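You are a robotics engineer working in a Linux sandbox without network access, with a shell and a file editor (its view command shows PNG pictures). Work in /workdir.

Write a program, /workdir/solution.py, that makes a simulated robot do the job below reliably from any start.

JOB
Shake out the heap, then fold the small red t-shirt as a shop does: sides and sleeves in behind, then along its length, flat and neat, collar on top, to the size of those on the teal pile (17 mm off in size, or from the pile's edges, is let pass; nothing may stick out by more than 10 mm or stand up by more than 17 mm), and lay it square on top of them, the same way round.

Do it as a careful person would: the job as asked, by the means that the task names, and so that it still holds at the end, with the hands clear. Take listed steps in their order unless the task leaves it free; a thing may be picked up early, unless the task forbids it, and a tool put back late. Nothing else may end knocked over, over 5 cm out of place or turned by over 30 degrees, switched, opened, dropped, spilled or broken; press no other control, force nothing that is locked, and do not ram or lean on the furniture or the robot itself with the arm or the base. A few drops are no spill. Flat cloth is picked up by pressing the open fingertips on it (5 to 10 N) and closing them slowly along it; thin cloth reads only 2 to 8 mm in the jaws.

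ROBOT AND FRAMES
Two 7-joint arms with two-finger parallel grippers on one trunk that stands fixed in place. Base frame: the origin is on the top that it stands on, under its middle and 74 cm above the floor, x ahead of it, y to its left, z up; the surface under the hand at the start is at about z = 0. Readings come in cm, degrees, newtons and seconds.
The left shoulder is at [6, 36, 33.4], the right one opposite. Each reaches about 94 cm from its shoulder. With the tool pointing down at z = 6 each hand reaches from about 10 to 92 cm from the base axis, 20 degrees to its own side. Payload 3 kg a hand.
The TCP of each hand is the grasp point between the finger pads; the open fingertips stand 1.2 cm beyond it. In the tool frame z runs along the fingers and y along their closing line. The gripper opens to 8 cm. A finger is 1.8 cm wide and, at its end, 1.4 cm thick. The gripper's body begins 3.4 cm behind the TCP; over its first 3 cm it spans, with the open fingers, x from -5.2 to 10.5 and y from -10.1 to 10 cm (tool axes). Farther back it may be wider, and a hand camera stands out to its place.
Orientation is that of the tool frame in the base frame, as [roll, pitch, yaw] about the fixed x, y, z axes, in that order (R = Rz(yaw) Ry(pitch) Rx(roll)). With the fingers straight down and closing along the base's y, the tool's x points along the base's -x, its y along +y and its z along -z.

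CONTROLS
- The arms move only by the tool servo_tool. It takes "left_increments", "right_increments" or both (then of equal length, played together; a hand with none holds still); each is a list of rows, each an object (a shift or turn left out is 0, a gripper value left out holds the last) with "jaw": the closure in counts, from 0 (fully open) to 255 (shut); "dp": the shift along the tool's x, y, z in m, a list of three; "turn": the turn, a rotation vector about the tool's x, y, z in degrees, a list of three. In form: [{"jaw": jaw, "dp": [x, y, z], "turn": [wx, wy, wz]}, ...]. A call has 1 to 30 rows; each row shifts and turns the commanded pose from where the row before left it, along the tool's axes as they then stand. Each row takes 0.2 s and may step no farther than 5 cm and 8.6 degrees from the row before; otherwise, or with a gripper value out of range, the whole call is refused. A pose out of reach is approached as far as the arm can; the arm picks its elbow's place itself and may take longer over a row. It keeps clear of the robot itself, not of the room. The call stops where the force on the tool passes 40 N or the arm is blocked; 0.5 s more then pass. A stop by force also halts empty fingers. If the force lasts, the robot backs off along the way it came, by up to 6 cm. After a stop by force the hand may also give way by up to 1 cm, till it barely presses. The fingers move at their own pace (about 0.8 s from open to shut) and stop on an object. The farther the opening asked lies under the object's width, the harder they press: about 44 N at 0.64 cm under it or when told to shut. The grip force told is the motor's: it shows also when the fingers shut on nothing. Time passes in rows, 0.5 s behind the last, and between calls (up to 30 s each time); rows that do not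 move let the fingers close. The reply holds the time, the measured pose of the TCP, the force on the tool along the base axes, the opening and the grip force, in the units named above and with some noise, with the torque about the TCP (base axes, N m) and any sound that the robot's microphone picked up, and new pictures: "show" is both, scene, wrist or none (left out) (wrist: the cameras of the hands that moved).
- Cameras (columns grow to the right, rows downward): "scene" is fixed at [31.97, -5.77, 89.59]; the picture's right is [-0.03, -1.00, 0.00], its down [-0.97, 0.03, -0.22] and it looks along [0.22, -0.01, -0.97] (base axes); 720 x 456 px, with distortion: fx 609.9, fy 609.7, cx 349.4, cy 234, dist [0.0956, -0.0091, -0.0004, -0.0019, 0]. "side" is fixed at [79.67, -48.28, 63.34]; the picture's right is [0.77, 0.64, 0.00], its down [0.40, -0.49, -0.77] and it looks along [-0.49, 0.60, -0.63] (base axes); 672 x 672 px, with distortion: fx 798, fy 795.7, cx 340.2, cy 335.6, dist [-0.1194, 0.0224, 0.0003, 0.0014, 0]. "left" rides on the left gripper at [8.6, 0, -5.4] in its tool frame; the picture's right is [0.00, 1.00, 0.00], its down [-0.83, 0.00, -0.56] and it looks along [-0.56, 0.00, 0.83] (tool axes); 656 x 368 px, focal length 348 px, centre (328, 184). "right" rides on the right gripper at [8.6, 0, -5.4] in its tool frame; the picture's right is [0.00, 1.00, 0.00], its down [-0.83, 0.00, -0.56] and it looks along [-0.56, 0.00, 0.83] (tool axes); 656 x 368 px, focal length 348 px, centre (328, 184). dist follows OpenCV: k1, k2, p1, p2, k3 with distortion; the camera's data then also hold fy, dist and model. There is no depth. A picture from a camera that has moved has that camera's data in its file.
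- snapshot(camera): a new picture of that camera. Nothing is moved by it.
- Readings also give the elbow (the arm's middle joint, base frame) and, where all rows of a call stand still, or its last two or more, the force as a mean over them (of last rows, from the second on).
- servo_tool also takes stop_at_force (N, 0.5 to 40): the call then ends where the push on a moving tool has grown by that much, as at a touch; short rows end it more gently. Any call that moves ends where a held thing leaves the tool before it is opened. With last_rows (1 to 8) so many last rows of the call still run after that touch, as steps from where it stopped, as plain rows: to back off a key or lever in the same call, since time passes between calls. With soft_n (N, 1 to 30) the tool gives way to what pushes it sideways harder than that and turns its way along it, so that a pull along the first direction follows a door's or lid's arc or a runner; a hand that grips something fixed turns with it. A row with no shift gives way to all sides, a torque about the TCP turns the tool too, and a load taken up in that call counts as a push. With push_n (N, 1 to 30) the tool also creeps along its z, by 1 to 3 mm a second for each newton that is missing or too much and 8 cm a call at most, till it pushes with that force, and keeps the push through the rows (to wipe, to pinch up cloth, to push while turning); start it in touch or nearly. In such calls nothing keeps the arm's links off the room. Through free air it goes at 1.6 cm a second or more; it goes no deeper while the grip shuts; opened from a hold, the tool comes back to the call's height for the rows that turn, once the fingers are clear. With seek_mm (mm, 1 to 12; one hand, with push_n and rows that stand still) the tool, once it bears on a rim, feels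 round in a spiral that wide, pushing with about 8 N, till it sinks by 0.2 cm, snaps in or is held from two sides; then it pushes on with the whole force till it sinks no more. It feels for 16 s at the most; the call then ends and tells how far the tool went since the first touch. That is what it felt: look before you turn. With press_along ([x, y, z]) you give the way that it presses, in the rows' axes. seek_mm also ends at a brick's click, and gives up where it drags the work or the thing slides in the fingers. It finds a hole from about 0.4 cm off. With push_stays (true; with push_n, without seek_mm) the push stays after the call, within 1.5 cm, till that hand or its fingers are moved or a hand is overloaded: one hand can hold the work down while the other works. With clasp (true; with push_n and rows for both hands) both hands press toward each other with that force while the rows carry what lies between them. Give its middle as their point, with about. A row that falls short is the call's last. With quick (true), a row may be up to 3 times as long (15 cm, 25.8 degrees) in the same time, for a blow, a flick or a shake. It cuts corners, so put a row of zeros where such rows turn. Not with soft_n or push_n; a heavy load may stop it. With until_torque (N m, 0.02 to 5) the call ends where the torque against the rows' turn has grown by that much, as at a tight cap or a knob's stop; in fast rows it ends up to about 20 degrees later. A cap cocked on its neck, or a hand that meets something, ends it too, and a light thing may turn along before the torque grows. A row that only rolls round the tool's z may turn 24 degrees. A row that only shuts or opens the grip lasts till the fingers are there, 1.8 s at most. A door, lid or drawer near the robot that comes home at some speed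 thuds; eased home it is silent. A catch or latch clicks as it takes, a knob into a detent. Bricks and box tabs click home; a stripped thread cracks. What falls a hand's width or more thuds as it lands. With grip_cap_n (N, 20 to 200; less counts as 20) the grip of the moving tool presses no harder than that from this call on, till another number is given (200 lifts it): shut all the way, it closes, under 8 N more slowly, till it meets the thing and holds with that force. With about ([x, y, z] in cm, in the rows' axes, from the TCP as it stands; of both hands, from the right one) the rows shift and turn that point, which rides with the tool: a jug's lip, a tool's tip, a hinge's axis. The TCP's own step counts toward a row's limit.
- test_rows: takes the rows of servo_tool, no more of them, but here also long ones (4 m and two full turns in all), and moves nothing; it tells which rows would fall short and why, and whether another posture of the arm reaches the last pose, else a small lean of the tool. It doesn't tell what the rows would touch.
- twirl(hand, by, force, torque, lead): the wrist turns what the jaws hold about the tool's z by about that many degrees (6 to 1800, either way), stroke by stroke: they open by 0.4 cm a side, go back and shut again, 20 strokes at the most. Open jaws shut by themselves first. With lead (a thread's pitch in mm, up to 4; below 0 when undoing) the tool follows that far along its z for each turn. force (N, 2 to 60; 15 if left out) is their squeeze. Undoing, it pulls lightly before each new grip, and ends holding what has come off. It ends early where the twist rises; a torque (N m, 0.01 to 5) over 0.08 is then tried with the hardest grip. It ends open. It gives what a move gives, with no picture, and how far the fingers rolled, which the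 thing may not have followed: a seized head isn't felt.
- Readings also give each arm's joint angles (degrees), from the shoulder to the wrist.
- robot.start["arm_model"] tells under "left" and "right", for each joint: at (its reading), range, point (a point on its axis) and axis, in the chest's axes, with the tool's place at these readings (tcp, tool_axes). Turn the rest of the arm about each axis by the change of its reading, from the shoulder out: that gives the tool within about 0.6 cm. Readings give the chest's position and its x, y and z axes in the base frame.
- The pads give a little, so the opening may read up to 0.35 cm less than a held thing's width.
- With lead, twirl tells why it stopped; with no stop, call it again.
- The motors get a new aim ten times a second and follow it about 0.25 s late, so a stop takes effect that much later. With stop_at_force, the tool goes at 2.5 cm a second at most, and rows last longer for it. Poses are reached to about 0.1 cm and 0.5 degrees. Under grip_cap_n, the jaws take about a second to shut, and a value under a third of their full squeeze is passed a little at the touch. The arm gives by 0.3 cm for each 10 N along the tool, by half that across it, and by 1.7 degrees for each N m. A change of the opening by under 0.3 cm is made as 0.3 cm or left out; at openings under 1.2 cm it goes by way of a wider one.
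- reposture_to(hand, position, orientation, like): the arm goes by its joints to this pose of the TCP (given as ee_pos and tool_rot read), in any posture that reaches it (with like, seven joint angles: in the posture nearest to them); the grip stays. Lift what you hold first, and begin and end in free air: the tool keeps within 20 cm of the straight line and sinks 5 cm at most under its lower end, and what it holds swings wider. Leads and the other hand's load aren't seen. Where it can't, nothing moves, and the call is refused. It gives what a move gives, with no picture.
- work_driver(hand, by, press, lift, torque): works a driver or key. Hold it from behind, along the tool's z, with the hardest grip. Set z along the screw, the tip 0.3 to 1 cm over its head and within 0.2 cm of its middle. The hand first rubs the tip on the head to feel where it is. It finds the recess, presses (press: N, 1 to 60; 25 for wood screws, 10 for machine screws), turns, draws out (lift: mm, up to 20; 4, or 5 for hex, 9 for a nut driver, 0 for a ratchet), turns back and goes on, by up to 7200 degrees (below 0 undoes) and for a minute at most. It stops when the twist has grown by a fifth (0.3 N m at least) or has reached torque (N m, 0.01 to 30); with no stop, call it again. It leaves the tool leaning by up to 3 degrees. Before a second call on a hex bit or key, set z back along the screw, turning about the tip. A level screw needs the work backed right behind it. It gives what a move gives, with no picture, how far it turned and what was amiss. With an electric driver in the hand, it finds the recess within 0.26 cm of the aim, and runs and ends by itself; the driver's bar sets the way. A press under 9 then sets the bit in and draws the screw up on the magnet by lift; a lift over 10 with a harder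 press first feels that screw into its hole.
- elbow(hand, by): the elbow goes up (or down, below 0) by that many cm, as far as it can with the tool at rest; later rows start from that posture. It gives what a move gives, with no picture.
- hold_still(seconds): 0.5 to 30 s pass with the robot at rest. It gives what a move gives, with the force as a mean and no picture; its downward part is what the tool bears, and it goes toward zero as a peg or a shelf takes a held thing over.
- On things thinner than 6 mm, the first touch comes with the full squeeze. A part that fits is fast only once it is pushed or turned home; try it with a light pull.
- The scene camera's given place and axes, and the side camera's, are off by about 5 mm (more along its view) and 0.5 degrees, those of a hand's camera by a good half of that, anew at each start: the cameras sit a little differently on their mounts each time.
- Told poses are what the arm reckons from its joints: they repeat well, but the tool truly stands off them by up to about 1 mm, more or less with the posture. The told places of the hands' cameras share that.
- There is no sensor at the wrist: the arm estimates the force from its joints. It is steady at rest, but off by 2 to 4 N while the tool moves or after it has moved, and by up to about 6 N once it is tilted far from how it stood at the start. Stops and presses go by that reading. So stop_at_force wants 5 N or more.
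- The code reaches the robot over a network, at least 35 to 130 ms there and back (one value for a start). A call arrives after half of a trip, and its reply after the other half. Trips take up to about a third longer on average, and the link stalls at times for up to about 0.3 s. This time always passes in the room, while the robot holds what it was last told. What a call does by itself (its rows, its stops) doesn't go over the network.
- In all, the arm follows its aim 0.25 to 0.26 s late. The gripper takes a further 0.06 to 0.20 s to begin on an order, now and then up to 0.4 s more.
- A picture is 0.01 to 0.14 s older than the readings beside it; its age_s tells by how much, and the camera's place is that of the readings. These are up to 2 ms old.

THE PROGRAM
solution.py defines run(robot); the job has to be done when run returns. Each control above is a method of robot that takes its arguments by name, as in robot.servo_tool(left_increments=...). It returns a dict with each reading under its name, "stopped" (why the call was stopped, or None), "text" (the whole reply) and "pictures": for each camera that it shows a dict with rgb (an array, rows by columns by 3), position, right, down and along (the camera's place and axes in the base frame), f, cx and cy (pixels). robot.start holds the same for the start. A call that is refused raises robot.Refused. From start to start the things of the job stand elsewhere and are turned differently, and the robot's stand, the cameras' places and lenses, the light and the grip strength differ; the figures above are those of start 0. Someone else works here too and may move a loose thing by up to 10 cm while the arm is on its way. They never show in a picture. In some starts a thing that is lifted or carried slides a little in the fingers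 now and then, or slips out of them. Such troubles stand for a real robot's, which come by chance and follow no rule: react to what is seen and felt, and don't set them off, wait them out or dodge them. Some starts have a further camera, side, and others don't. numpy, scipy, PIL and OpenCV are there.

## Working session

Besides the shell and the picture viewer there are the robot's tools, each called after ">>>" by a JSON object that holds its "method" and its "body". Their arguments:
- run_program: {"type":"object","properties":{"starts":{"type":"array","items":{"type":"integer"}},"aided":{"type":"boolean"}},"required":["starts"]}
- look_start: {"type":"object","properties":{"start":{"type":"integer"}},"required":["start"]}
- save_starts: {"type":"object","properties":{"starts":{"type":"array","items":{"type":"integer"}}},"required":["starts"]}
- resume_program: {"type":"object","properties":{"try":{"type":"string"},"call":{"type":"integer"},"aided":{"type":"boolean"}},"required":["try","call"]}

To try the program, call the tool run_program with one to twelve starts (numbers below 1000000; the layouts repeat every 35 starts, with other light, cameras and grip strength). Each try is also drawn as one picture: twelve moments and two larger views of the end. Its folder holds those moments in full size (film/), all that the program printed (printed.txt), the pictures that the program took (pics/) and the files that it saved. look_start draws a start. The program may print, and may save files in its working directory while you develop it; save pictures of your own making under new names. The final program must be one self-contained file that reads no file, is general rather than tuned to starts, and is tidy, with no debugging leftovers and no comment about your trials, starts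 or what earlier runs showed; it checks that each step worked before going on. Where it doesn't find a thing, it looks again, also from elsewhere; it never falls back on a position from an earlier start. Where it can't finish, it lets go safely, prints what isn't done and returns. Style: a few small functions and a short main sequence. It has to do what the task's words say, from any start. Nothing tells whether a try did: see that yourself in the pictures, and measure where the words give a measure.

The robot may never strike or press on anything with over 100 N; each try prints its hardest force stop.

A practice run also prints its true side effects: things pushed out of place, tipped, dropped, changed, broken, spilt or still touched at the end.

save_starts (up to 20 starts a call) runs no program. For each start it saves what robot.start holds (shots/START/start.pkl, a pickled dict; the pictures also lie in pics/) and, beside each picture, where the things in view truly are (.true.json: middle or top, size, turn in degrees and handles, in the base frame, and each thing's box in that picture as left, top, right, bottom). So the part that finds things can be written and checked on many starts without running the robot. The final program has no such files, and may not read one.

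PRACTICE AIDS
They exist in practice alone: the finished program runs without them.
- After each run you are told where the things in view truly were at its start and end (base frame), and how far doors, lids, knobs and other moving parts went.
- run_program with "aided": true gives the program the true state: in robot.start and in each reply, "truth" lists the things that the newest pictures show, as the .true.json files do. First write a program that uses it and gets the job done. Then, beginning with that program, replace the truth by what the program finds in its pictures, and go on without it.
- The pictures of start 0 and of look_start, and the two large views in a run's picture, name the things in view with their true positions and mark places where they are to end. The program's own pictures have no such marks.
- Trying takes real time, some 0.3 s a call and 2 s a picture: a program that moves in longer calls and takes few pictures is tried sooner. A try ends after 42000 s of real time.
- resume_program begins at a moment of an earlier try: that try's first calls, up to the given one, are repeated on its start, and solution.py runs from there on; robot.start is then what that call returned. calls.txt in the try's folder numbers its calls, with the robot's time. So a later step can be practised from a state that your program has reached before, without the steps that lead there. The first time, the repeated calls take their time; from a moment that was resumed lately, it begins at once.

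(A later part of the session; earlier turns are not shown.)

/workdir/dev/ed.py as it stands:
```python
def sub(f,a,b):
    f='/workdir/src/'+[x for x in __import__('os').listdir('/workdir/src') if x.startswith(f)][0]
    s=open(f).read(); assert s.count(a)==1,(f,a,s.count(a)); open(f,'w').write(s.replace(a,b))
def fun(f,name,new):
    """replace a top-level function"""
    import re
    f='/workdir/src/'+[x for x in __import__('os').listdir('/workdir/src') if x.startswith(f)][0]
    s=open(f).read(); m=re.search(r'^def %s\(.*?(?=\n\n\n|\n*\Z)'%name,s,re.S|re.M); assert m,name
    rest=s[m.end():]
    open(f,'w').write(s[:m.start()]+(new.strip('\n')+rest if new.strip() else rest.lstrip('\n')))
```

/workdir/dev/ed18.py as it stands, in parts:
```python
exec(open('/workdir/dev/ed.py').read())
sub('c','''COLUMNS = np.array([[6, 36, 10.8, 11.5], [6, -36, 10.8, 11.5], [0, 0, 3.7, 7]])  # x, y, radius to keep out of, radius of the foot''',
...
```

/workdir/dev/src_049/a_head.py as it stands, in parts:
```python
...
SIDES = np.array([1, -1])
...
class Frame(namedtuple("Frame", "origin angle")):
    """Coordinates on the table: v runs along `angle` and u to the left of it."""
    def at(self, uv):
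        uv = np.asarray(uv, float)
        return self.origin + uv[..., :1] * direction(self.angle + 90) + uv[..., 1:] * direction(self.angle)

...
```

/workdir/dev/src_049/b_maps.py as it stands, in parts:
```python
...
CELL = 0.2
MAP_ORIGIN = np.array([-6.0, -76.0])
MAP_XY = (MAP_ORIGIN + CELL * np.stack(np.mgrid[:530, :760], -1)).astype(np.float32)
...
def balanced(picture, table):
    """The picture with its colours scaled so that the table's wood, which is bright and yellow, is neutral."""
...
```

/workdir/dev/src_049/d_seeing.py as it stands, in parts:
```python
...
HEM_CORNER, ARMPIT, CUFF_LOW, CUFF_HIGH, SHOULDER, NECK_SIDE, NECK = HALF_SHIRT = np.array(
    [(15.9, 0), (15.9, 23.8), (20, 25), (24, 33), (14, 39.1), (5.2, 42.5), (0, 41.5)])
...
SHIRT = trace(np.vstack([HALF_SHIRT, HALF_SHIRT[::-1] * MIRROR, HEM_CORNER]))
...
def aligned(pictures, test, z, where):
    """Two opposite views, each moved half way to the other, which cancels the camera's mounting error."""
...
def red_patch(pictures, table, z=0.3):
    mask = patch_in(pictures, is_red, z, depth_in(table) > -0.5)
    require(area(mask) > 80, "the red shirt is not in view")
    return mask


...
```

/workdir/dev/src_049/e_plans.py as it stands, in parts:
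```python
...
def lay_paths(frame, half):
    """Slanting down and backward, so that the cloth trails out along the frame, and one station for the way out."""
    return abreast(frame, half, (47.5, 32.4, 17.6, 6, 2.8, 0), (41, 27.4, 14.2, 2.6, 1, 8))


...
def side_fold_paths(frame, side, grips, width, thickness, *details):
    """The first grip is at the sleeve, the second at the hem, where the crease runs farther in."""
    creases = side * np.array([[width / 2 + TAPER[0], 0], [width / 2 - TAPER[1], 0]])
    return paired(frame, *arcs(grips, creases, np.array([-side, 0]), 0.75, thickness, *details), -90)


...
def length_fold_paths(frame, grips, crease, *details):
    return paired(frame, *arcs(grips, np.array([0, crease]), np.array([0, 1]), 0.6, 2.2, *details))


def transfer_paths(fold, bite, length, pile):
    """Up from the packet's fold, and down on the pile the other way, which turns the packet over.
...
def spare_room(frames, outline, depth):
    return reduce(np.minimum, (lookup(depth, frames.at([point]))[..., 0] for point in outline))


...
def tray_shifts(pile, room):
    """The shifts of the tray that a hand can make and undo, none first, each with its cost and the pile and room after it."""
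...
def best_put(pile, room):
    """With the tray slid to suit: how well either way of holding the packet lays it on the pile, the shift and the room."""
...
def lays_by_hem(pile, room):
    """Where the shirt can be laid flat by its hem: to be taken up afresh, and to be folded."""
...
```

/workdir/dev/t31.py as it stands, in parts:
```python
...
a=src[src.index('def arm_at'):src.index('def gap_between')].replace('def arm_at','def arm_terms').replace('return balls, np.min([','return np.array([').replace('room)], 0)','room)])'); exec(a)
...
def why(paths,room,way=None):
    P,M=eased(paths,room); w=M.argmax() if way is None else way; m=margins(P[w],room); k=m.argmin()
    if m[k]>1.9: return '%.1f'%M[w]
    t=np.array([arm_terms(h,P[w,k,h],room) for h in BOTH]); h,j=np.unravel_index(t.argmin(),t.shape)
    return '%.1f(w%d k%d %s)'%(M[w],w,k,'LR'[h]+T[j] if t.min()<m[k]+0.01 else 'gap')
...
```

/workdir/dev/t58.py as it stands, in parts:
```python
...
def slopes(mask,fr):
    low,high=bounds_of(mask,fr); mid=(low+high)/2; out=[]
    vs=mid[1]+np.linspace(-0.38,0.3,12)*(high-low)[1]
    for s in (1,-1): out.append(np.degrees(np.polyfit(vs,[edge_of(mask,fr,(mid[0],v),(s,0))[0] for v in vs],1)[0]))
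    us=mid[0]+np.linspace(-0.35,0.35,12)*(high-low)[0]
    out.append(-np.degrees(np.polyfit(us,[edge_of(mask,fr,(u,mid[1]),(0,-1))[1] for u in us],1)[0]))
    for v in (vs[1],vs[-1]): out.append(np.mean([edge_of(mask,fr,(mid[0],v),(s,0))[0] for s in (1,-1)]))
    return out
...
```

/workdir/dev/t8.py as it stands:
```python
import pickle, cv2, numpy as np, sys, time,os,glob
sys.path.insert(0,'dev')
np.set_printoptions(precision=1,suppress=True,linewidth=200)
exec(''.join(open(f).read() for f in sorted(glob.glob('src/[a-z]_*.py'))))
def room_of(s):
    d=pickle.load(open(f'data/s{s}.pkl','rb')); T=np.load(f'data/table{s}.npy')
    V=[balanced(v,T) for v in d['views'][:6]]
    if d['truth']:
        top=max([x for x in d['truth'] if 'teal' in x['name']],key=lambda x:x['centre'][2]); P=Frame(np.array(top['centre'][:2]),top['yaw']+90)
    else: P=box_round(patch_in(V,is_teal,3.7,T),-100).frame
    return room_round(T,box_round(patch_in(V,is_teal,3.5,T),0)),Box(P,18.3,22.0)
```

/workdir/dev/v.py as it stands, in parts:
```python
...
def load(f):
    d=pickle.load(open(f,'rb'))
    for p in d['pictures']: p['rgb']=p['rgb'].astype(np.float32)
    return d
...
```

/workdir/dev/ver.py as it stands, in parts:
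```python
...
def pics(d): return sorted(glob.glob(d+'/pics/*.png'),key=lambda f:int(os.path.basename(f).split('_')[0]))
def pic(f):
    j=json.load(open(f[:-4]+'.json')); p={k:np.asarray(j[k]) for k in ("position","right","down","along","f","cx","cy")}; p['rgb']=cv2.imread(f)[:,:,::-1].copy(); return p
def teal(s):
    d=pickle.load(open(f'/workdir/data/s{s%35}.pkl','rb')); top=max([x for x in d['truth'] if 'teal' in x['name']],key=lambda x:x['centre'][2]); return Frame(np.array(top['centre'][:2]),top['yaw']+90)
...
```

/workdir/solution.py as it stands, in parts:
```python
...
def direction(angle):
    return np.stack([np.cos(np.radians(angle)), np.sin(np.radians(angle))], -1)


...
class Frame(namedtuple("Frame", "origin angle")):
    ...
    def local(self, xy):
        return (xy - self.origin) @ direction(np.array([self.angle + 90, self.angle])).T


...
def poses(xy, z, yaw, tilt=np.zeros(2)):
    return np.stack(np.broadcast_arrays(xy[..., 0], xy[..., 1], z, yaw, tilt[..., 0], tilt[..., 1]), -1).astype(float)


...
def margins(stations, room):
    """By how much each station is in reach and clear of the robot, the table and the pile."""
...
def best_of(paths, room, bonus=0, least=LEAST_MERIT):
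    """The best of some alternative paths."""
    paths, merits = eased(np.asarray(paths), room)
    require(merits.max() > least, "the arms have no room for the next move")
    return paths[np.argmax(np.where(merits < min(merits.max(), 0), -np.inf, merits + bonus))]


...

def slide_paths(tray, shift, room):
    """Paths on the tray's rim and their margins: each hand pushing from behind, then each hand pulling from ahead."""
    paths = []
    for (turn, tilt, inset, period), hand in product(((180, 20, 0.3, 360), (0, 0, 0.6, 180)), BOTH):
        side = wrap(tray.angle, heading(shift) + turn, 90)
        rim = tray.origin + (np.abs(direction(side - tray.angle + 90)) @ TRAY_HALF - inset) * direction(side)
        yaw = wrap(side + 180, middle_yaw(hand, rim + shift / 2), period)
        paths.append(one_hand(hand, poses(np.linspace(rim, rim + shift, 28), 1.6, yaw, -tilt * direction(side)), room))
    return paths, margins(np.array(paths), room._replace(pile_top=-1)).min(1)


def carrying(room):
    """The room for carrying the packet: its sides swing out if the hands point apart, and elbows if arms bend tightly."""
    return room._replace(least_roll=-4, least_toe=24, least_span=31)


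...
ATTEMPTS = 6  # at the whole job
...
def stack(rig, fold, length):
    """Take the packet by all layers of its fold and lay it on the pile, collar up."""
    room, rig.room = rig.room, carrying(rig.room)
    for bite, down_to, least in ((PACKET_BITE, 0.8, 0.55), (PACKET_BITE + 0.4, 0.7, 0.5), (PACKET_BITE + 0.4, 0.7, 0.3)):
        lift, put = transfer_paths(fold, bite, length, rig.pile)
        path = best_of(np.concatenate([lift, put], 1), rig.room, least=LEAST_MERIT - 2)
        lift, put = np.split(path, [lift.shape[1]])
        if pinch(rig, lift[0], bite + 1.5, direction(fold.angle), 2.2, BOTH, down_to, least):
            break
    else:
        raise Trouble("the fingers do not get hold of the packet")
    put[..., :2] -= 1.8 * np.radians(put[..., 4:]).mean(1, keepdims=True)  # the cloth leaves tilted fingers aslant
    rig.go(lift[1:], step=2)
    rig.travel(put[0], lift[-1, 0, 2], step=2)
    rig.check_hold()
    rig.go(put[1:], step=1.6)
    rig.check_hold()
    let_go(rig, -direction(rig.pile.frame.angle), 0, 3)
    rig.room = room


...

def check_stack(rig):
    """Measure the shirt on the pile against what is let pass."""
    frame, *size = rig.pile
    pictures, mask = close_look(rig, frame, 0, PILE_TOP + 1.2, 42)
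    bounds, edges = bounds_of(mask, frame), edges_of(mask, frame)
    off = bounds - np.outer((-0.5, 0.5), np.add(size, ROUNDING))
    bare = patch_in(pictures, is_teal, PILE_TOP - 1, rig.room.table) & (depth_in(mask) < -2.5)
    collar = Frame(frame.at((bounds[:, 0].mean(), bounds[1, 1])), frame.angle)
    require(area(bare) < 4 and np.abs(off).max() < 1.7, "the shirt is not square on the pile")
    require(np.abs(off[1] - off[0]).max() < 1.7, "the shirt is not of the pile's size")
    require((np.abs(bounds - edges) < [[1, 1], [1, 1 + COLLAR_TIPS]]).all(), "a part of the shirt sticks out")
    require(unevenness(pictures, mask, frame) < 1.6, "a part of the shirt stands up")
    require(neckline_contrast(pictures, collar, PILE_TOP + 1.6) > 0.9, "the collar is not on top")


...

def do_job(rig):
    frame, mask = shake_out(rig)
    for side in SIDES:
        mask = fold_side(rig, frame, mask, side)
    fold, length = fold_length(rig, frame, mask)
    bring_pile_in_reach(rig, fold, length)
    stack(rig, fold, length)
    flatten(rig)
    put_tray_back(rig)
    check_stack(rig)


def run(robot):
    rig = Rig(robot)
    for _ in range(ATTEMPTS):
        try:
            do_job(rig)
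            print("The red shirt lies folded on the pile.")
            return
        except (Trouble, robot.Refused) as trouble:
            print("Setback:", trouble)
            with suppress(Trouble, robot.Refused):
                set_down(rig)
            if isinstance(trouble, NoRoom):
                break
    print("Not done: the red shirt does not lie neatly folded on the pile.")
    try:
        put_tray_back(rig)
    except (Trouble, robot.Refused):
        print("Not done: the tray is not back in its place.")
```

>>> {"method": "look_start", "body": {"start": 13}}

```text
clock: 0.0
left_ee_pos: [52.78, 29.15, 34.91]
left_tool_rot: [180.0, 0.1, 179.9]
left_force: [0.0, 0.0, 0.0]
left_ft_torque: [0.0, 0.0, 0.0]
left_finger_gap: 8.01
left_grasp_force: 0.0
left_joint angles: [1.8, -13.7, 6.1, 131.2, 1.7, 62.4, 6.9]
left_elbow: [6.52, 35.11, 65.99]
right_ee_pos: [65.35, -16.62, 30.17]
right_tool_rot: [180.0, 0.0, -180.0]
right_force: [0.0, 0.0, 0.0]
right_ft_torque: [0.0, 0.0, 0.0]
right_finger_gap: 8.01
right_grasp_force: 0.0
right_joint angles: [14.8, 14.6, 3.6, 103.8, -1.1, 61.6, 18.8]
right_elbow: [21.3, -31.4, 61.91]
chest position: [0.0, -0.02, 33.41]
chest axes: [[1.0, 0.0, 0.0], [0.0, 1.0, 0.0], [0.0, 0.0, 1.0]]
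pictures: runs/050_start13/pics/000_scene.png, runs/050_start13/pics/000_right.png, runs/050_start13/pics/000_left.png, runs/050_start13/pics/000_side.png
```

```bash
cd /workdir && cat dev/fake.py | head -80; ls data | head -80 | tr '\n' ' '; for t in 50 51 52 53 55 56; do echo "--- t$t"; head -c 900 dev/t$t.py; done
```

```text
"""Kinematic stand-in that replays saved pictures: catches coding errors before a run."""
import sys,pickle,os,numpy as np
from scipy.spatial.transform import Rotation
class Fake:
    class Refused(Exception): pass
    def __init__(s,k):
        s.start=pickle.load(open(f'/workdir/shots/{k}/start.pkl','rb')); s.d=pickle.load(open(f'/workdir/data/s{k}.pkl','rb')); s.start['truth']=s.d['start']
        s.now={k:v for k,v in s.start.items() if k!='pictures'}
    def servo_tool(s,**kw):
        r=dict(s.now); r['stopped']=None
        for h in ('left','right'):
            p=np.array(r[h+'_ee_pos'],float); R=Rotation.from_euler('xyz',r[h+'_tool_rot'],degrees=True); rows=kw.get(h+'_increments',[]); assert len(rows)<=30
            for row in rows:
                k=3 if kw.get('quick') else 1
                assert np.linalg.norm(row['dp'])<=0.05*k and np.linalg.norm(row['turn'])<=8.6*k,(row,np.linalg.norm(row['turn']))
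                p=p+R.apply(row['dp'])*100; R=R*Rotation.from_rotvec(row['turn'],degrees=True)
                if 'jaw' in row: r[h+'_finger_gap']=max(8*(1-row['jaw']/255),0.4)
                if 'stop_at_force' in kw and p[2]<5.9 and p[1]>5 and len(kw)==2 and r[h+'_finger_gap']<1: r['stopped']='touch'; break
            r[h+'_ee_pos']=p.tolist(); r[h+'_tool_rot']=R.as_euler('xyz',degrees=True).tolist()
        r['clock']=round(r['clock']+0.5+0.2*len(kw.get('left_increments') or kw.get('right_increments')),1); s.now=r; return r
    def reposture_to(s,hand,position,orientation,like):
        s.now=dict(s.now,stopped=None,**{hand+'_ee_pos':position,hand+'_tool_rot':orientation}); return s.now
    def elbow(s,hand,by): return s.now
    def test_rows(s,**kw): return dict(text='would fall short' if np.random.rand()<0.5 else 'ok')
    def hold_still(s,seconds): return s.now
    def snapshot(s,camera):
        camera=camera.replace('scene','left')
        p=np.array(s.now[camera+'_ee_pos']); R=Rotation.from_euler('xyz',s.now[camera+'_tool_rot'],degrees=True)
        c=p+R.apply([8.6,0,-5.4]); a=R.apply([-0.56,0,0.83])
        return dict(pictures={camera:min(s.d['views'],key=lambda v:np.linalg.norm(v['position']-c)+30*np.linalg.norm(v['along']-a))},truth=s.d['start'])
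os.chdir('/tmp'); G={}; exec(compile(open('/workdir/solution.py').read(),'/workdir/solution.py','exec'),G)
if sys.argv[1]=='all':
    def L(f):
        d=pickle.load(open(f'/workdir/runs/{f}.pkl','rb'))
        for p in d['pictures']: p['rgb']=p['rgb'].astype(np.float32)
        return d
    sv=G['survey']; n=[0]
    def survey(rig,aside=0):
        r=sv(rig,0); n[0]+=1
        return r if n[0]<3 else [dict(p,rgb=p['rgb']*np.float32([200,176,140])-4) for p in L('012_start11/look00')['pictures']]
    G['survey']=survey; seq=iter(['012_start11/look01','016_start11/look01','016_start11/look03','016_start11/look04','016_start11/look05'])
    def close_look(*a):
        fr=sys._getframe(1); n=fr.f_code.co_name
        f={'look_at_spread':'012_start11/look01','fold_length':'016_start11/look04','check_stack':'016_start11/look05'}.get(n) or ('016_start11/look04' if a[4]<50 else '016_start11/look01' if fr.f_locals.get('side')==1 else '016_start11/look03')
        d=L(f); return d['pictures'],d['mask']
    G['close_look']=close_look; ov=G['opposite_views']
    G['opposite_views']=lambda rig,t,a,d,s: L('012_start11/look02')['pictures'] if d==32 else ov(rig,t,a,d,s)
    G['next_hem_lay']=lambda p,f,plans:(0,plans.fold[0]._replace(frame=G['Frame'](*L('012_start11/look01')['frame']))); G['facing_hook']=lambda f,s:True; G['neckline_contrast']=lambda *a:0.5; G['LEAST_SPAN']=10; sys.argv=['','11']
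for k in sys.argv[1:]: G['run'](Fake(int(k))); print()
plans0.pkl plans1.pkl plans10.pkl plans11.pkl plans12.pkl plans13.pkl plans14.pkl plans15.pkl plans16.pkl plans17.pkl plans18.pkl plans19.pkl plans2.pkl plans20.pkl plans21.pkl plans22.pkl plans23.pkl plans24.pkl plans25.pkl plans26.pkl plans27.pkl plans28.pkl plans29.pkl plans3.pkl plans30.pkl plans31.pkl plans32.pkl plans34.pkl plans4.pkl plans5.pkl plans6.pkl plans7.pkl plans8.pkl plans9.pkl s0.pkl s1.pkl s10.pkl s11.pkl s12.pkl s13.pkl s14.pkl s15.pkl s16.pkl s17.pkl s18.pkl s19.pkl s2.pkl s20.pkl s21.pkl s22.pkl s23.pkl s24.pkl s25.pkl s26.pkl s27.pkl s28.pkl s29.pkl s3.pkl s30.pkl s31.pkl s32.pkl s34.pkl s4.pkl s5.pkl s6.pkl s7.pkl s8.pkl s9.pkl table0.npy table1.npy table10.npy table11.npy table12.npy table13.npy table14.npy table15.npy table16.npy table17.npy table18.npy table19.npy --- t50
exec(open('dev/t31.py').read().split("if __name__")[0].replace("air hand","air elbair hand"))
for s in map(int,sys.argv[1:]):
    try: room,pile=room_of(s)
    except Exception: continue
    print(s, pile.frame.origin.round(), round(pile.frame.angle), *['%s%s'%(sh.round().astype(int), (merits_of(transfer_paths(there.frame, 3, pile.length, there)[1], carrying(other))-cost).round(1)) for sh,cost,there,other in tray_shifts(pile,room)])
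--- t51
import sys,re,glob,cv2,numpy as np,os
rows=[]
for r in sys.argv[1:]:
    d=f'runs/{r}'; L=open(d+'/log.txt').read(); fs=sorted(glob.glob(d+'/pics/*.png'),key=lambda f:int(os.path.basename(f).split('_')[0]))
    import json
    ims=[]
    for tag in ('pinched','over'):
        i=L.index('NOTE '+tag); line=[l for l in L[:i].split('\n') if l.startswith('#')][-1]
        p=np.array([eval(x) for x in re.findall(r' [lr] (\[[^\]]*\])',line)])
        for h,n in enumerate(('left','right')):
            c=[(abs(np.linalg.norm(np.array(json.load(open(f[:-4]+'.json'))['position'])-p[h,:3])-10.85),f) for f in fs if n in f]
            im=cv2.resize(cv2.imread(min(c)[1]),(492,276)); cv2.putText(im,r+' '+tag+' '+n,(3,14),0,0.5,(0,0,0),1); ims.append(im)
    rows.append(np.hstack(ims))
cv2.imwrite('viz/a.jpg',np.vstack(rows),[1,88])
--- t52
import re,glob,sys,numpy as np
for f in sorted(sum([glob.glob(f'/workdir/runs/{r}_start*/log.txt') for r in sys.argv[1:]],[])):
    H=[]
    for l in open(f):
        if l.startswith('#'):
            p=np.array([eval(x) for x in re.findall(r' [lr] (\[[^\]]*\])',l)]); g=[float(x) for x in re.findall(r' g(-?[\d.]+)',l)]; H.append((p[:,2],g))
        if l.startswith('NOTE pinched'): o='%s z %s %s shut %s up %s'%(f[14:17]+'/'+f[23:26],H[-3][0],H[-2][0],H[-2][1],H[-1][1])
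        if l.startswith('NOTE put'):
            x=np.array([float(v) for v in re.findall(r'-?\d+\.?\d*',l.split('[[')[1])]).reshape(5,3); print(o,'end',H[-1][1],'u L/R',np.sort(x[:2,0])[::-1].round())
--- t53
exec(open('dev/t31.py').read().split("if __name__")[0].replace("air hand","air elbair hand"))
run=sys.argv[1]; r=pickle.load(open(f'runs/{run}/room.pkl','rb')); room=Room(*r['room']); pile=Box(Frame(*r['pile'][0]),*r['pile'][1:])
d=[d for d in (pickle.load(open(f,'rb')) for f in sorted(glob.glob(f'runs/{run}/look*.pkl'))) if d['tag']=='flat'][-1]
frame=Frame(*d['frame']); mask=d['mask']&(room.tray_depth<-2.5); print(frame)
for side in SIDES:
  for bite in (2.2,3):
    hem = edge_of(mask, frame, (side * 12, 10), (0, -1))[1]; corner = edge_of(mask, frame, (0, hem + 2.5), (side, 0))
    grips = np.array([cuff_of(mask, frame, side) - (side * (bite + 0.6), 1), corner - (side * bite, 1.1)])
    P=side_fold_paths(frame, side, grips, pile.width, 1.5, 9, bite + 1.2); print(side,grips.ravel(),why(P,room),margins(eased(P,room)[0],room)[eased(P,room)[1].argmax()], P[0,0,:,:2].ravel())
--- t55
exec(open('/workdir/dev/v.py').read().split("if __name")[0])
ims=[]
for f in sorted(glob.glob(f'/workdir/runs/{sys.argv[1]}_start*/look*.pkl')):
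    d=load(f)
    if d['tag']!='pile': continue
    pictures,mask,frame=d['pictures'],d['mask'],Frame(*d['frame'])
    xy = frame.at(np.stack(np.meshgrid(np.arange(12,-12,-0.08),np.arange(13,-13,-0.08)), -1))
    h = np.where(lookup(depth_in(mask), xy) > 1, relief(pictures, xy, PILE_TOP + np.arange(0, 6, 0.1)), np.nan)
    b=bounds_of(mask,frame); collar = Frame(frame.at((b[:, 0].mean(), b[1, 1])), frame.angle)
    print(f[18:26],'valid %.2f med %.1f max %.1f'%((~np.isnan(h)).sum()/(lookup(depth_in(mask), xy) > 1).sum(),np.nanmedian(h),cv2.erode(np.nan_to_num(h), np.ones((11, 11))).max()),d['truth'] and d['truth']['top_z'],'neck %.2f'%neckline_contrast(pictures, collar, PILE_TOP + 1.6),[p['position'].round() for p in pictures])
    im=cv2.applyC--- t56
exec(open('/workdir/dev/v.py').read().split("if __name")[0])
import time
r0=relief; V=[]
def relief(*a):
    h=r0(*a); V.append(round(float((~np.isnan(h)).mean()),2)); return h
for f in sorted(sum([glob.glob(f'/workdir/runs/{r}_start*/look*.pkl') for r in sys.argv[1:]],[])):
    d=load(f)
    if d['tag']!='pile': continue
    pictures,mask,frame=d['pictures'],d['mask'],Frame(*d['frame']); V.clear(); t=time.time()
    b=bounds_of(mask,frame); collar = Frame(frame.at((b[:, 0].mean(), b[1, 1])), frame.angle)
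    print(f[14:26],'%.1f'%unevenness(pictures,mask,frame),V,'%.0fs'%(time.time()-t),d['truth'] and d['truth']['top_z'],'neck %.2f'%neckline_contrast(pictures, collar, PILE_TOP + 1.6))
```

View /workdir/runs/050_start13/pics/000_scene.png

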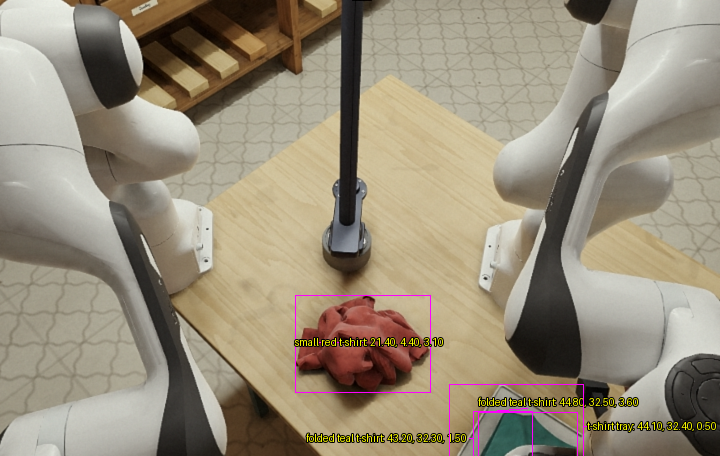

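```bash
cd /workdir && cat dev/t31.py; cat runs/050_start13/pics/000_scene.true.json 2>/dev/null | head -c 1500; ls runs | grep -E "_start(13|48|83|118|153|188|223|258|293)$"
```

```text
"""t31.py layouts: what limits the fold frame"""
exec(open('dev/t8.py').read())
src=open('src/c_arms.py').read()
a=src[src.index('def arm_at'):src.index('def gap_between')].replace('def arm_at','def arm_terms').replace('return balls, np.min([','return np.array([').replace('room)], 0)','room)])'); exec(a)
T='far near twist bend col elbx lean x air hand'.split()
def why(paths,room,way=None):
    P,M=eased(paths,room); w=M.argmax() if way is None else way; m=margins(P[w],room); k=m.argmin()
    if m[k]>1.9: return '%.1f'%M[w]
    t=np.array([arm_terms(h,P[w,k,h],room) for h in BOTH]); h,j=np.unravel_index(t.argmin(),t.shape)
    return '%.1f(w%d k%d %s)'%(M[w],w,k,'LR'[h]+T[j] if t.min()<m[k]+0.01 else 'gap')
if __name__=='__main__':
  for s in map(int,sys.argv[1:]):
    room,pile=room_of(s)
    for m,fr,w in sorted(pickle.load(open(f'data/plans{s}.pkl','rb')),key=lambda x:-x[0])[:1]:
        f=Frame(*fr); crease=20.5; o=np.minimum(SHIRT,SHOULDER[1])
        print(s,'%.1f'%m,f.origin,round(f.angle),'free %.1f tab %.1f'%(spare_room(f,SHIRT*(1,1.05),room.free_depth)-1,spare_room(f,o,room.table_depth)),'lay',why(lay_paths(f,14.8),room,w),
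          'sides',*[why(side_fold_paths(f,side,np.array([(22.5,29.5),(14.5,1.5)])*(side,1),pile.width,1,2),room) for side in SIDES],
          'len',why(length_fold_paths(f,np.array([(7,2.4),(-7,2.4)]),crease,2),room),'lift',why(transfer_paths(Frame(f.at((0,crease)),f.angle),3,22,pile)[0],room))
007_start13
038_start293
050_start13
```

```bash
cd /workdir && cat dev/t8.py; cat > dev/t60.py <<'E'
exec(open('dev/t31.py').read().split("if __name__")[0].replace("air hand","air elbair hand"))
room,pile=room_of(13); print(pile)
c=cv2.boxPoints(cv2.minAreaRect(MAP_XY[room.table])); print(c)
def draw(room,frames,label=''):
    im=np.zeros(room.table.shape+(3,),np.uint8)+60; im[room.table]=(150,200,220); im[room.tray_depth>0]=(120,120,0); im[room.feet_depth<0]=(255,255,255)
    px=lambda xy:((np.asarray(xy)-MAP_ORIGIN)/CELL)[...,::-1].astype(np.int32)
    for x in range(0,100,10): cv2.line(im,tuple(px((x,-76))),tuple(px((x,76))),(110,110,110),1)
    for y in range(-70,80,10): cv2.line(im,tuple(px((-6,y))),tuple(px((100,y))),(110,110,110),1+(y==0))
    for f in frames: cv2.polylines(im,[px(f.at(SHIRT))],True,(0,0,255),2)
    im=im[::-1,::-1].copy(); cv2.putText(im,label,(5,20),0,0.7,(255,255,255),2); return im
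if __name__=='__main__':
  ims=[]
  for shift,cost,p,r in tray_shifts(pile,room):
    _,folds=lays_by_hem(p,r); l=max(folds,key=lambda l:l.merit); f=l.frame; o=np.minimum(SHIRT,SHOULDER[1]); crease=22.3
    print(shift.round(),'%.1f'%cost,'%.1f'%l.merit,f.origin.round(),round(f.angle),'free %.1f tab %.1f'%(spare_room(f,SHIRT*(1,1.05),r.free_depth)-1,spare_room(f,o,r.table_depth)),'lay',why(lay_paths(f,14.8),r,l.way),
          'sides',*[why(side_fold_paths(f,side,np.array([(22.5,29.5),(14.5,1.5)])*(side,1),pile.width,1,2),r) for side in SIDES],
          'len',why(length_fold_paths(f,np.array([(7,2.4),(-7,2.4)]),crease,2),r),'lift',why(transfer_paths(Frame(f.at((0,crease)),f.angle),4,20,p)[0],r),'put',best_put(p,r)[:2],flush=True)
    ims.append(cv2.resize(draw(r,[f],'%s %.1f'%(shift.round(),l.merit)),None,fx=0.6,fy=0.6,interpolation=cv2.INTER_AREA))
  ims+=[ims[0]*0]*(-len(ims)%3); cv2.imwrite('viz/a.jpg',np.vstack([np.hstack(ims[i:i+3]) for i in range(0,len(ims),3)]))
E
time python dev/t60.py
```

```text
import pickle, cv2, numpy as np, sys, time,os,glob
sys.path.insert(0,'dev')
np.set_printoptions(precision=1,suppress=True,linewidth=200)
exec(''.join(open(f).read() for f in sorted(glob.glob('src/[a-z]_*.py'))))
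def room_of(s):
    d=pickle.load(open(f'data/s{s}.pkl','rb')); T=np.load(f'data/table{s}.npy')
    V=[balanced(v,T) for v in d['views'][:6]]
    if d['truth']:
        top=max([x for x in d['truth'] if 'teal' in x['name']],key=lambda x:x['centre'][2]); P=Frame(np.array(top['centre'][:2]),top['yaw']+90)
    else: P=box_round(patch_in(V,is_teal,3.7,T),-100).frame
    return room_round(T,box_round(patch_in(V,is_teal,3.5,T),0)),Box(P,18.3,22.0)
Box(frame=Frame(origin=array([44.8, 32.5]), angle=150.0), width=18.3, length=22.0)
[[-50.3  16.1]
 [ 11.3 -36.5]
 [ 82.1  46.3]
 [ 20.5  98.9]]
[0. 0.] 0.0 -24.0 [15. 60.] -139 free -9.2 tab 0.1 lay -21.1(w1 k0 Lx) sides -12.2(w1 k2 Rx) -20.7(w1 k0 Rfar) len -17.7(w1 k2 Lx) lift -16.3(w1 k0 Rcol) put (array([  1. , -18.7]), array([0., 0.]))
[-4. -6.] 1.7 -24.3 [19. 39.] 162 free -3.2 tab -1.8 lay -21.1(w1 k0 Rx) sides -14.0(w0 k0 Lx) -15.7(w0 k0 Rhand) len -18.8(w1 k2 Rx) lift -15.4(w0 k0 Lhand) put (array([  1.1, -21.3]), array([0., 0.]))
[3. 6.] 1.7 -24.2 [15. 62.] -134 free -8.4 tab 0.1 lay -19.9(w1 k0 Lx) sides -11.5(w1 k0 Rcol) -18.7(w1 k0 Rfar) len -16.4(w1 k2 Lx) lift -18.0(w1 k0 Rcol) put (array([  1.1, -14.6]), array([0., 0.]))
[ -7. -12.] 2.4 -24.8 [18. 56.] -138 free -3.6 tab 0.1 lay -19.5(w1 k0 Lx) sides -10.6(w1 k2 Rx) -16.0(w1 k0 Rx) len -16.2(w1 k2 Lx) lift -23.7(w0 k0 Lcol) put (array([ -0.6, -23. ]), array([3.5, 6.1]))
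[ 7. 12.] 2.4 -23.4 [31. 32.] -161 free -8.8 tab 0.1 lay -15.9(w0 k2 Rcol) sides -17.8(w1 k1 Rcol) -8.9(w1 k1 Rcol) len -13.1(w1 k2 Lx) lift -17.4(w0 k0 Rcol) put (array([  0.9, -23.4]), array([0., 0.]))
[-11. -18.] 3.1 -24.5 [59. 34.] 140 free -1.2 tab 1.0 lay -11.4(w1 k0 Rfar) sides -20.4(w0 k0 Rhand) -27.3(w0 k0 Rfar) len -13.0(w1 k1 Rfar) lift -5.1(w1 k3 Rfar) put (array([ -1.3, -23.7]), array([ 7. , 12.1]))
real	0m24.226s
user	0m23.678s
sys	0m0.656s
```

View /workdir/viz/a.jpg

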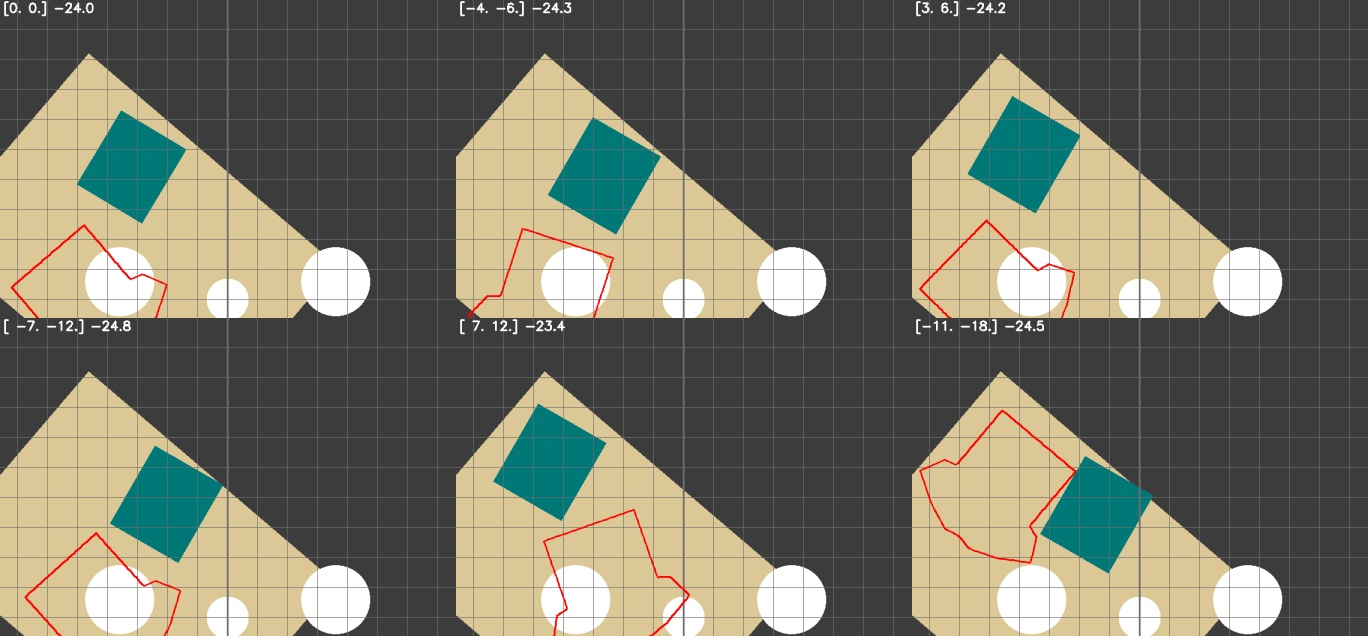

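```bash
cd /workdir && cat > dev/ed19.py <<'E'
exec(open('/workdir/dev/ed.py').read())
sub('e_','''def slide_paths(''','''def aimed(put, pile):
    """The way down to the pile, shifted and turned against the hands' tilt, as the cloth leaves tilted fingers aslant."""
    tilt, end = put[..., 4:].mean(1, keepdims=True), put[-1, :, :2].mean(0)
    turn = -0.15 * (tilt @ direction(pile.frame.angle + 90)).mean()
    xy = Frame(end, turn).at(Frame(end, 0).local(put[..., :2]))
    return poses(xy - 1.8 * np.radians(tilt), put[..., 2], put[..., 3] + turn, put[..., 4:])


def slide_paths(''')
sub('g_','''    put[..., :2] -= 1.8 * np.radians(put[..., 4:]).mean(1, keepdims=True)  # the cloth leaves tilted fingers aslant
''','''    put = aimed(put, rig.pile)
''')
sub('g_','''def check_stack(rig):
    """Measure the shirt on the pile against what is let pass."""''','''def check_stack(rig, doubt):
    """Measure the shirt on the pile against what is let pass, less the doubt about where its edges are."""''')
sub('g_','np.abs(off).max() < 1.7,','np.abs(off).max() < 1.7 - doubt,')
sub('g_','np.abs(off[1] - off[0]).max() < 1.7,','np.abs(off[1] - off[0]).max() < 1.7 - doubt,')
sub('g_','def do_job(rig):','def do_job(rig, doubt):')
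sub('g_','''    check_stack(rig)
''','''    check_stack(rig, doubt)
''')
sub('g_','''    for _ in range(ATTEMPTS):
        try:
            do_job(rig)''','''    for attempt in range(ATTEMPTS):
        try:
            do_job(rig, doubt=0.15 if attempt < 2 else 0)''')
E
python dev/ed19.py && sh dev/final.sh && diff dev/final_049.py solution.py; cat > dev/t61.py <<'E'
exec(open('dev/t8.py').read())
for s in range(35):
    try: room,pile=room_of(s)
    except Exception: continue
    m,sh,r=best_put(pile,room); p=pile._replace(frame=Frame(pile.frame.origin+sh,pile.frame.angle)); r=carrying(r)
    put=best_of(transfer_paths(p.frame,4,20,p)[1],r,least=-99); old=put.copy(); old[..., :2] -= 1.8 * np.radians(put[..., 4:]).mean(1, keepdims=True); new=aimed(put,p)
    print(s,'turn %.1f'%(new[0,0,3]-put[0,0,3]),'u first/last',p.frame.local(new[[0,-1],:,:2].mean(1))[:,0],'margins %.1f %.1f %.1f'%tuple(margins(x,r).min() for x in (put,old,new)))
E
python dev/t61.py; python dev/fake.py all; python dev/ver.py 049 319=25.8,16.5,167 | sed 's/  */ /g'
```

```text
unused global {'CUFF_HIGH', 'CUFF_LOW'}
1495 lines; longest 128 0
928a929,936
> def aimed(put, pile):
>     """The way down to the pile, shifted and turned against the hands' tilt, as the cloth leaves tilted fingers aslant."""
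>     tilt, end = put[..., 4:].mean(1, keepdims=True), put[-1, :, :2].mean(0)
>     turn = -0.15 * (tilt @ direction(pile.frame.angle + 90)).mean()
>     xy = Frame(end, turn).at(Frame(end, 0).local(put[..., :2]))
>     return poses(xy - 1.8 * np.radians(tilt), put[..., 2], put[..., 3] + turn, put[..., 4:])
> 
> 
1404c1412
<     put[..., :2] -= 1.8 * np.radians(put[..., 4:]).mean(1, keepdims=True)  # the cloth leaves tilted fingers aslant
---
>     put = aimed(put, rig.pile)
1421,1422c1429,1430
< def check_stack(rig):
<     """Measure the shirt on the pile against what is let pass."""
---
> def check_stack(rig, doubt):
>     """Measure the shirt on the pile against what is let pass, less the doubt about where its edges are."""
1429,1430c1437,1438
<     require(area(bare) < 4 and np.abs(off).max() < 1.7, "the shirt is not square on the pile")
<     require(np.abs(off[1] - off[0]).max() < 1.7, "the shirt is not of the pile's size")
---
>     require(area(bare) < 4 and np.abs(off).max() < 1.7 - doubt, "the shirt is not square on the pile")
>     require(np.abs(off[1] - off[0]).max() < 1.7 - doubt, "the shirt is not of the pile's size")
1458c1466
< def do_job(rig):
---
> def do_job(rig, doubt):
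1467c1475
<     check_stack(rig)
---
>     check_stack(rig, doubt)
1472c1480
<     for _ in range(ATTEMPTS):
---
>     for attempt in range(ATTEMPTS):
1474c1482
<             do_job(rig)
---
>             do_job(rig, doubt=0.15 if attempt < 2 else 0)
0 turn -1.7 u first/last [-0.8 -0.5] margins 1.5 1.5 1.2
1 turn -0.9 u first/last [-0.9  0.2] margins -0.2 0.4 0.6
2 turn -2.1 u first/last [-1.2 -0.4] margins 1.5 1.5 1.5
3 turn 2.2 u first/last [1.1 0.6] margins -6.1 -5.3 -5.4
4 turn 2.8 u first/last [1.6 0.6] margins -0.0 0.0 -0.0
5 turn -2.4 u first/last [-1.3 -0.5] margins 2.0 2.0 2.0
6 turn -2.4 u first/last [-1.3 -0.5] margins 2.0 2.0 2.0
7 turn -1.5 u first/last [-1.   0.2] margins 1.5 1.5 1.5
8 turn -2.2 u first/last [-1.3 -0.2] margins 1.5 1.5 1.5
9 turn -2.1 u first/last [-1.2 -0.4] margins 1.5 1.5 1.5
10 turn 2.0 u first/last [1.  0.2] margins 1.5 1.5 1.2
11 turn -1.7 u first/last [-1.1 -0.1] margins 1.5 1.5 1.5
12 turn -1.2 u first/last [-1.   0.2] margins -1.8 -1.2 -1.1
13 turn -3.0 u first/last [-1.7 -0.5] margins 1.7 1.6 0.1
14 turn -2.4 u first/last [-1.3 -0.5] margins 1.9 1.8 1.5
15 turn -1.7 u first/last [-1.2 -0.1] margins 1.5 1.5 1.2
16 turn 3.3 u first/last [1.6 0.8] margins -0.7 0.3 -0.3
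17 turn -0.9 u first/last [-0.6  0.2] margins 1.5 1.4 1.0
18 turn 2.8 u first/last [1.1 0.8] margins 1.5 1.5 1.8
19 turn -2.4 u first/last [-1.3 -0.5] margins 2.0 2.0 2.0
20 turn -3.0 u first/last [-1.7 -0.5] margins 2.0 2.0 2.0
21 turn -2.8 u first/last [-1.5 -0.4] margins 2.5 2.2 2.3
22 turn -2.1 u first/last [-1.2 -0.4] margins 1.5 1.5 1.5
23 turn -1.4 u first/last [-1.   0.2] margins 2.0 2.0 2.0
24 turn -2.6 u first/last [-1.4 -0.4] margins 2.0 2.0 2.0
25 turn -1.0 u first/last [-0.8  0.2] margins 1.5 1.5 1.5
26 turn -2.5 u first/last [-1.4 -0.4] margins 1.8 1.5 1.7
27 turn -1.6 u first/last [-0.4 -0.8] margins -0.4 0.3 0.6
28 turn -1.9 u first/last [-1.2 -0.1] margins 1.5 1.5 1.5
29 turn -0.9 u first/last [-0.9  0.2] margins -2.1 -1.6 -1.4
30 turn -2.5 u first/last [-1.4 -0.5] margins 2.0 2.0 2.0
31 turn 1.2 u first/last [0.4 0.7] margins 2.3 2.3 2.3
32 turn -1.5 u first/last [-1.1  0.2] margins 1.8 2.5 2.6
34 turn 2.5 u first/last [1.3 0.7] margins -0.8 0.1 0.3
Setback: the shirt is not square on the pile
Setback: the shirt is not square on the pile
Setback: the shirt is not square on the pile
Setback: the shirt is not square on the pile
Setback: the shirt is not square on the pile
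Setback: the shirt is not square on the pile
Not done: the red shirt does not lie neatly folded on the pile.

315 size [-0.6 -0.6] edges [ 0.1 -0.3 -0.5 -0.9] out [0.1 0.2 0. 0.5] up 0.5 turn 1
316 size [ 0.5 -0.3] edges [-0.6 0.2 -0.1 -0.1] out [0.2 0.2 0.4 0.8] up 0.6 turn 2
317 size [ 0.1 -0.5] edges [ 0.2 -0.5 0.3 -1. ] out [0.9 0.2 0.1 0.7] up 0.4 turn -2
318 size [-0.2 0.6] edges [1.2 0.3 1. 0.8] out [0.3 0.3 0.4 1.1] up 0.7 turn 2
319 size [-0. 0.3] edges [ 0.4 -0.5 0.4 -0.2] out [0.3 0.2 0.2 0.7] up 0.6 turn -4
320 size [-0.4 -0.7] edges [-0.5 0.2 -0.9 -0.5] out [0.1 0.1 0.2 1. ] up 0.7 turn 2
321 size [-0.1 0.3] edges [0.1 0.2 0. 0.5] out [0.2 0.2 0.3 0.8] up 0.6 turn -0
322 size [0.7 0. ] edges [ 0.6 -0.4 1.4 -0.4] out [0.1 0.3 0.9 1.4] up 0.3 turn 4
323 size [-0.6 -0.1] edges [-0.2 0. -0.8 -0.1] out [0.1 0.1 0.2 0.6] up 0.6 turn 2
324 size [-0.5 -0. ] edges [-0.4 -0.6 -0.9 -0.6] out [0.3 0.2 0.2 1.1] up 0.5 turn -2
325 size [-0.3 0.4] edges [ 0.6 -0.6 0.3 -0.2] out [0.1 0.4 1.1 1.4] up 0.5 turn 8
326 size [-0.4 0.5] edges [ 0.3 -0.6 -0.1 -0.1] out [0.2 0.4 0.6 1.3] up 0.7 turn 6
```

```bash
cd /workdir && cat > dev/t62.py <<'E'
exec(open('/workdir/dev/t58.py').read().split("if __name__==")[0])
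exec(open('/workdir/dev/ver.py').read().split("if __name__==")[0])
o=dict(x.split('=') for x in sys.argv[2:] if '=' in x); R=[]
for d in sorted(glob.glob(f'/workdir/runs/{sys.argv[1]}_start*')):
    s=int(d.split('start')[1]); t=eval(o[str(s)]) if str(s) in o else None
    if s%35==13: continue
    fr=Frame(np.array(t[:2]),t[2]+90) if t else teal(s)
    T=np.load(f'/workdir/data/table{s%35}.npy'); P=aligned([balanced(pic(f),T) for f in pics(d)[-2:]],is_red,5.4,T); x=slopes(red_patch(P,T,5.4),fr)
    print(s,s%35,'turn %.1f'%np.mean(x[:2]),np.array(x)); R.append(np.mean(x[:2]))
print('rms',np.sqrt(np.mean(np.square(R))))
E
python dev/t62.py 049 319=25.8,16.5,167
```

```text
315 0 turn 0.6 [ 1.   0.1 -1.  -0.3 -0.2]
316 1 turn 0.5 [ 2.9 -2.   3.  -0.4 -0.4]
317 2 turn -1.5 [ 2.  -5.1 -1.3  0.6  0.2]
318 3 turn 1.1 [ 3.9 -1.7 -0.1  0.9  1.1]
319 4 turn -3.0 [-0.8 -5.2 -4.1  0.9 -0. ]
320 5 turn 0.4 [ 0.3  0.5  1.1 -0.8 -0.7]
321 6 turn -0.2 [ 2.2 -2.5 -1.6  0.   0.1]
322 7 turn 4.3 [7.6 1.1 2.1 0.1 1.2]
323 8 turn 0.6 [ 1.2 -0.   3.4 -0.6 -0.4]
324 9 turn -1.8 [-0.5 -3.   0.4 -0.3 -0.7]
325 10 turn 4.7 [ 7.8  1.7  7.3 -0.5  0.4]
326 11 turn 4.7 [ 5.6  3.9  4.  -0.4  0.6]
rms 2.5877824095660786
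```

```bash
cd /workdir && sed -i 's/turn = -0.15 \* (tilt/turn = -0.1 * (tilt/' src/e_plans.py && sh dev/final.sh && grep -n "turn = -0" solution.py && cp solution.py dev/final_051.py && rm -rf dev/src_051 && cp -r src dev/src_051 && python dev/fake.py all | tail -3
```

```text
unused global {'CUFF_HIGH', 'CUFF_LOW'}
1495 lines; longest 128 0
932:    turn = -0.1 * (tilt @ direction(pile.frame.angle + 90)).mean()
Setback: the shirt is not square on the pile
Not done: the red shirt does not lie neatly folded on the pile.
```

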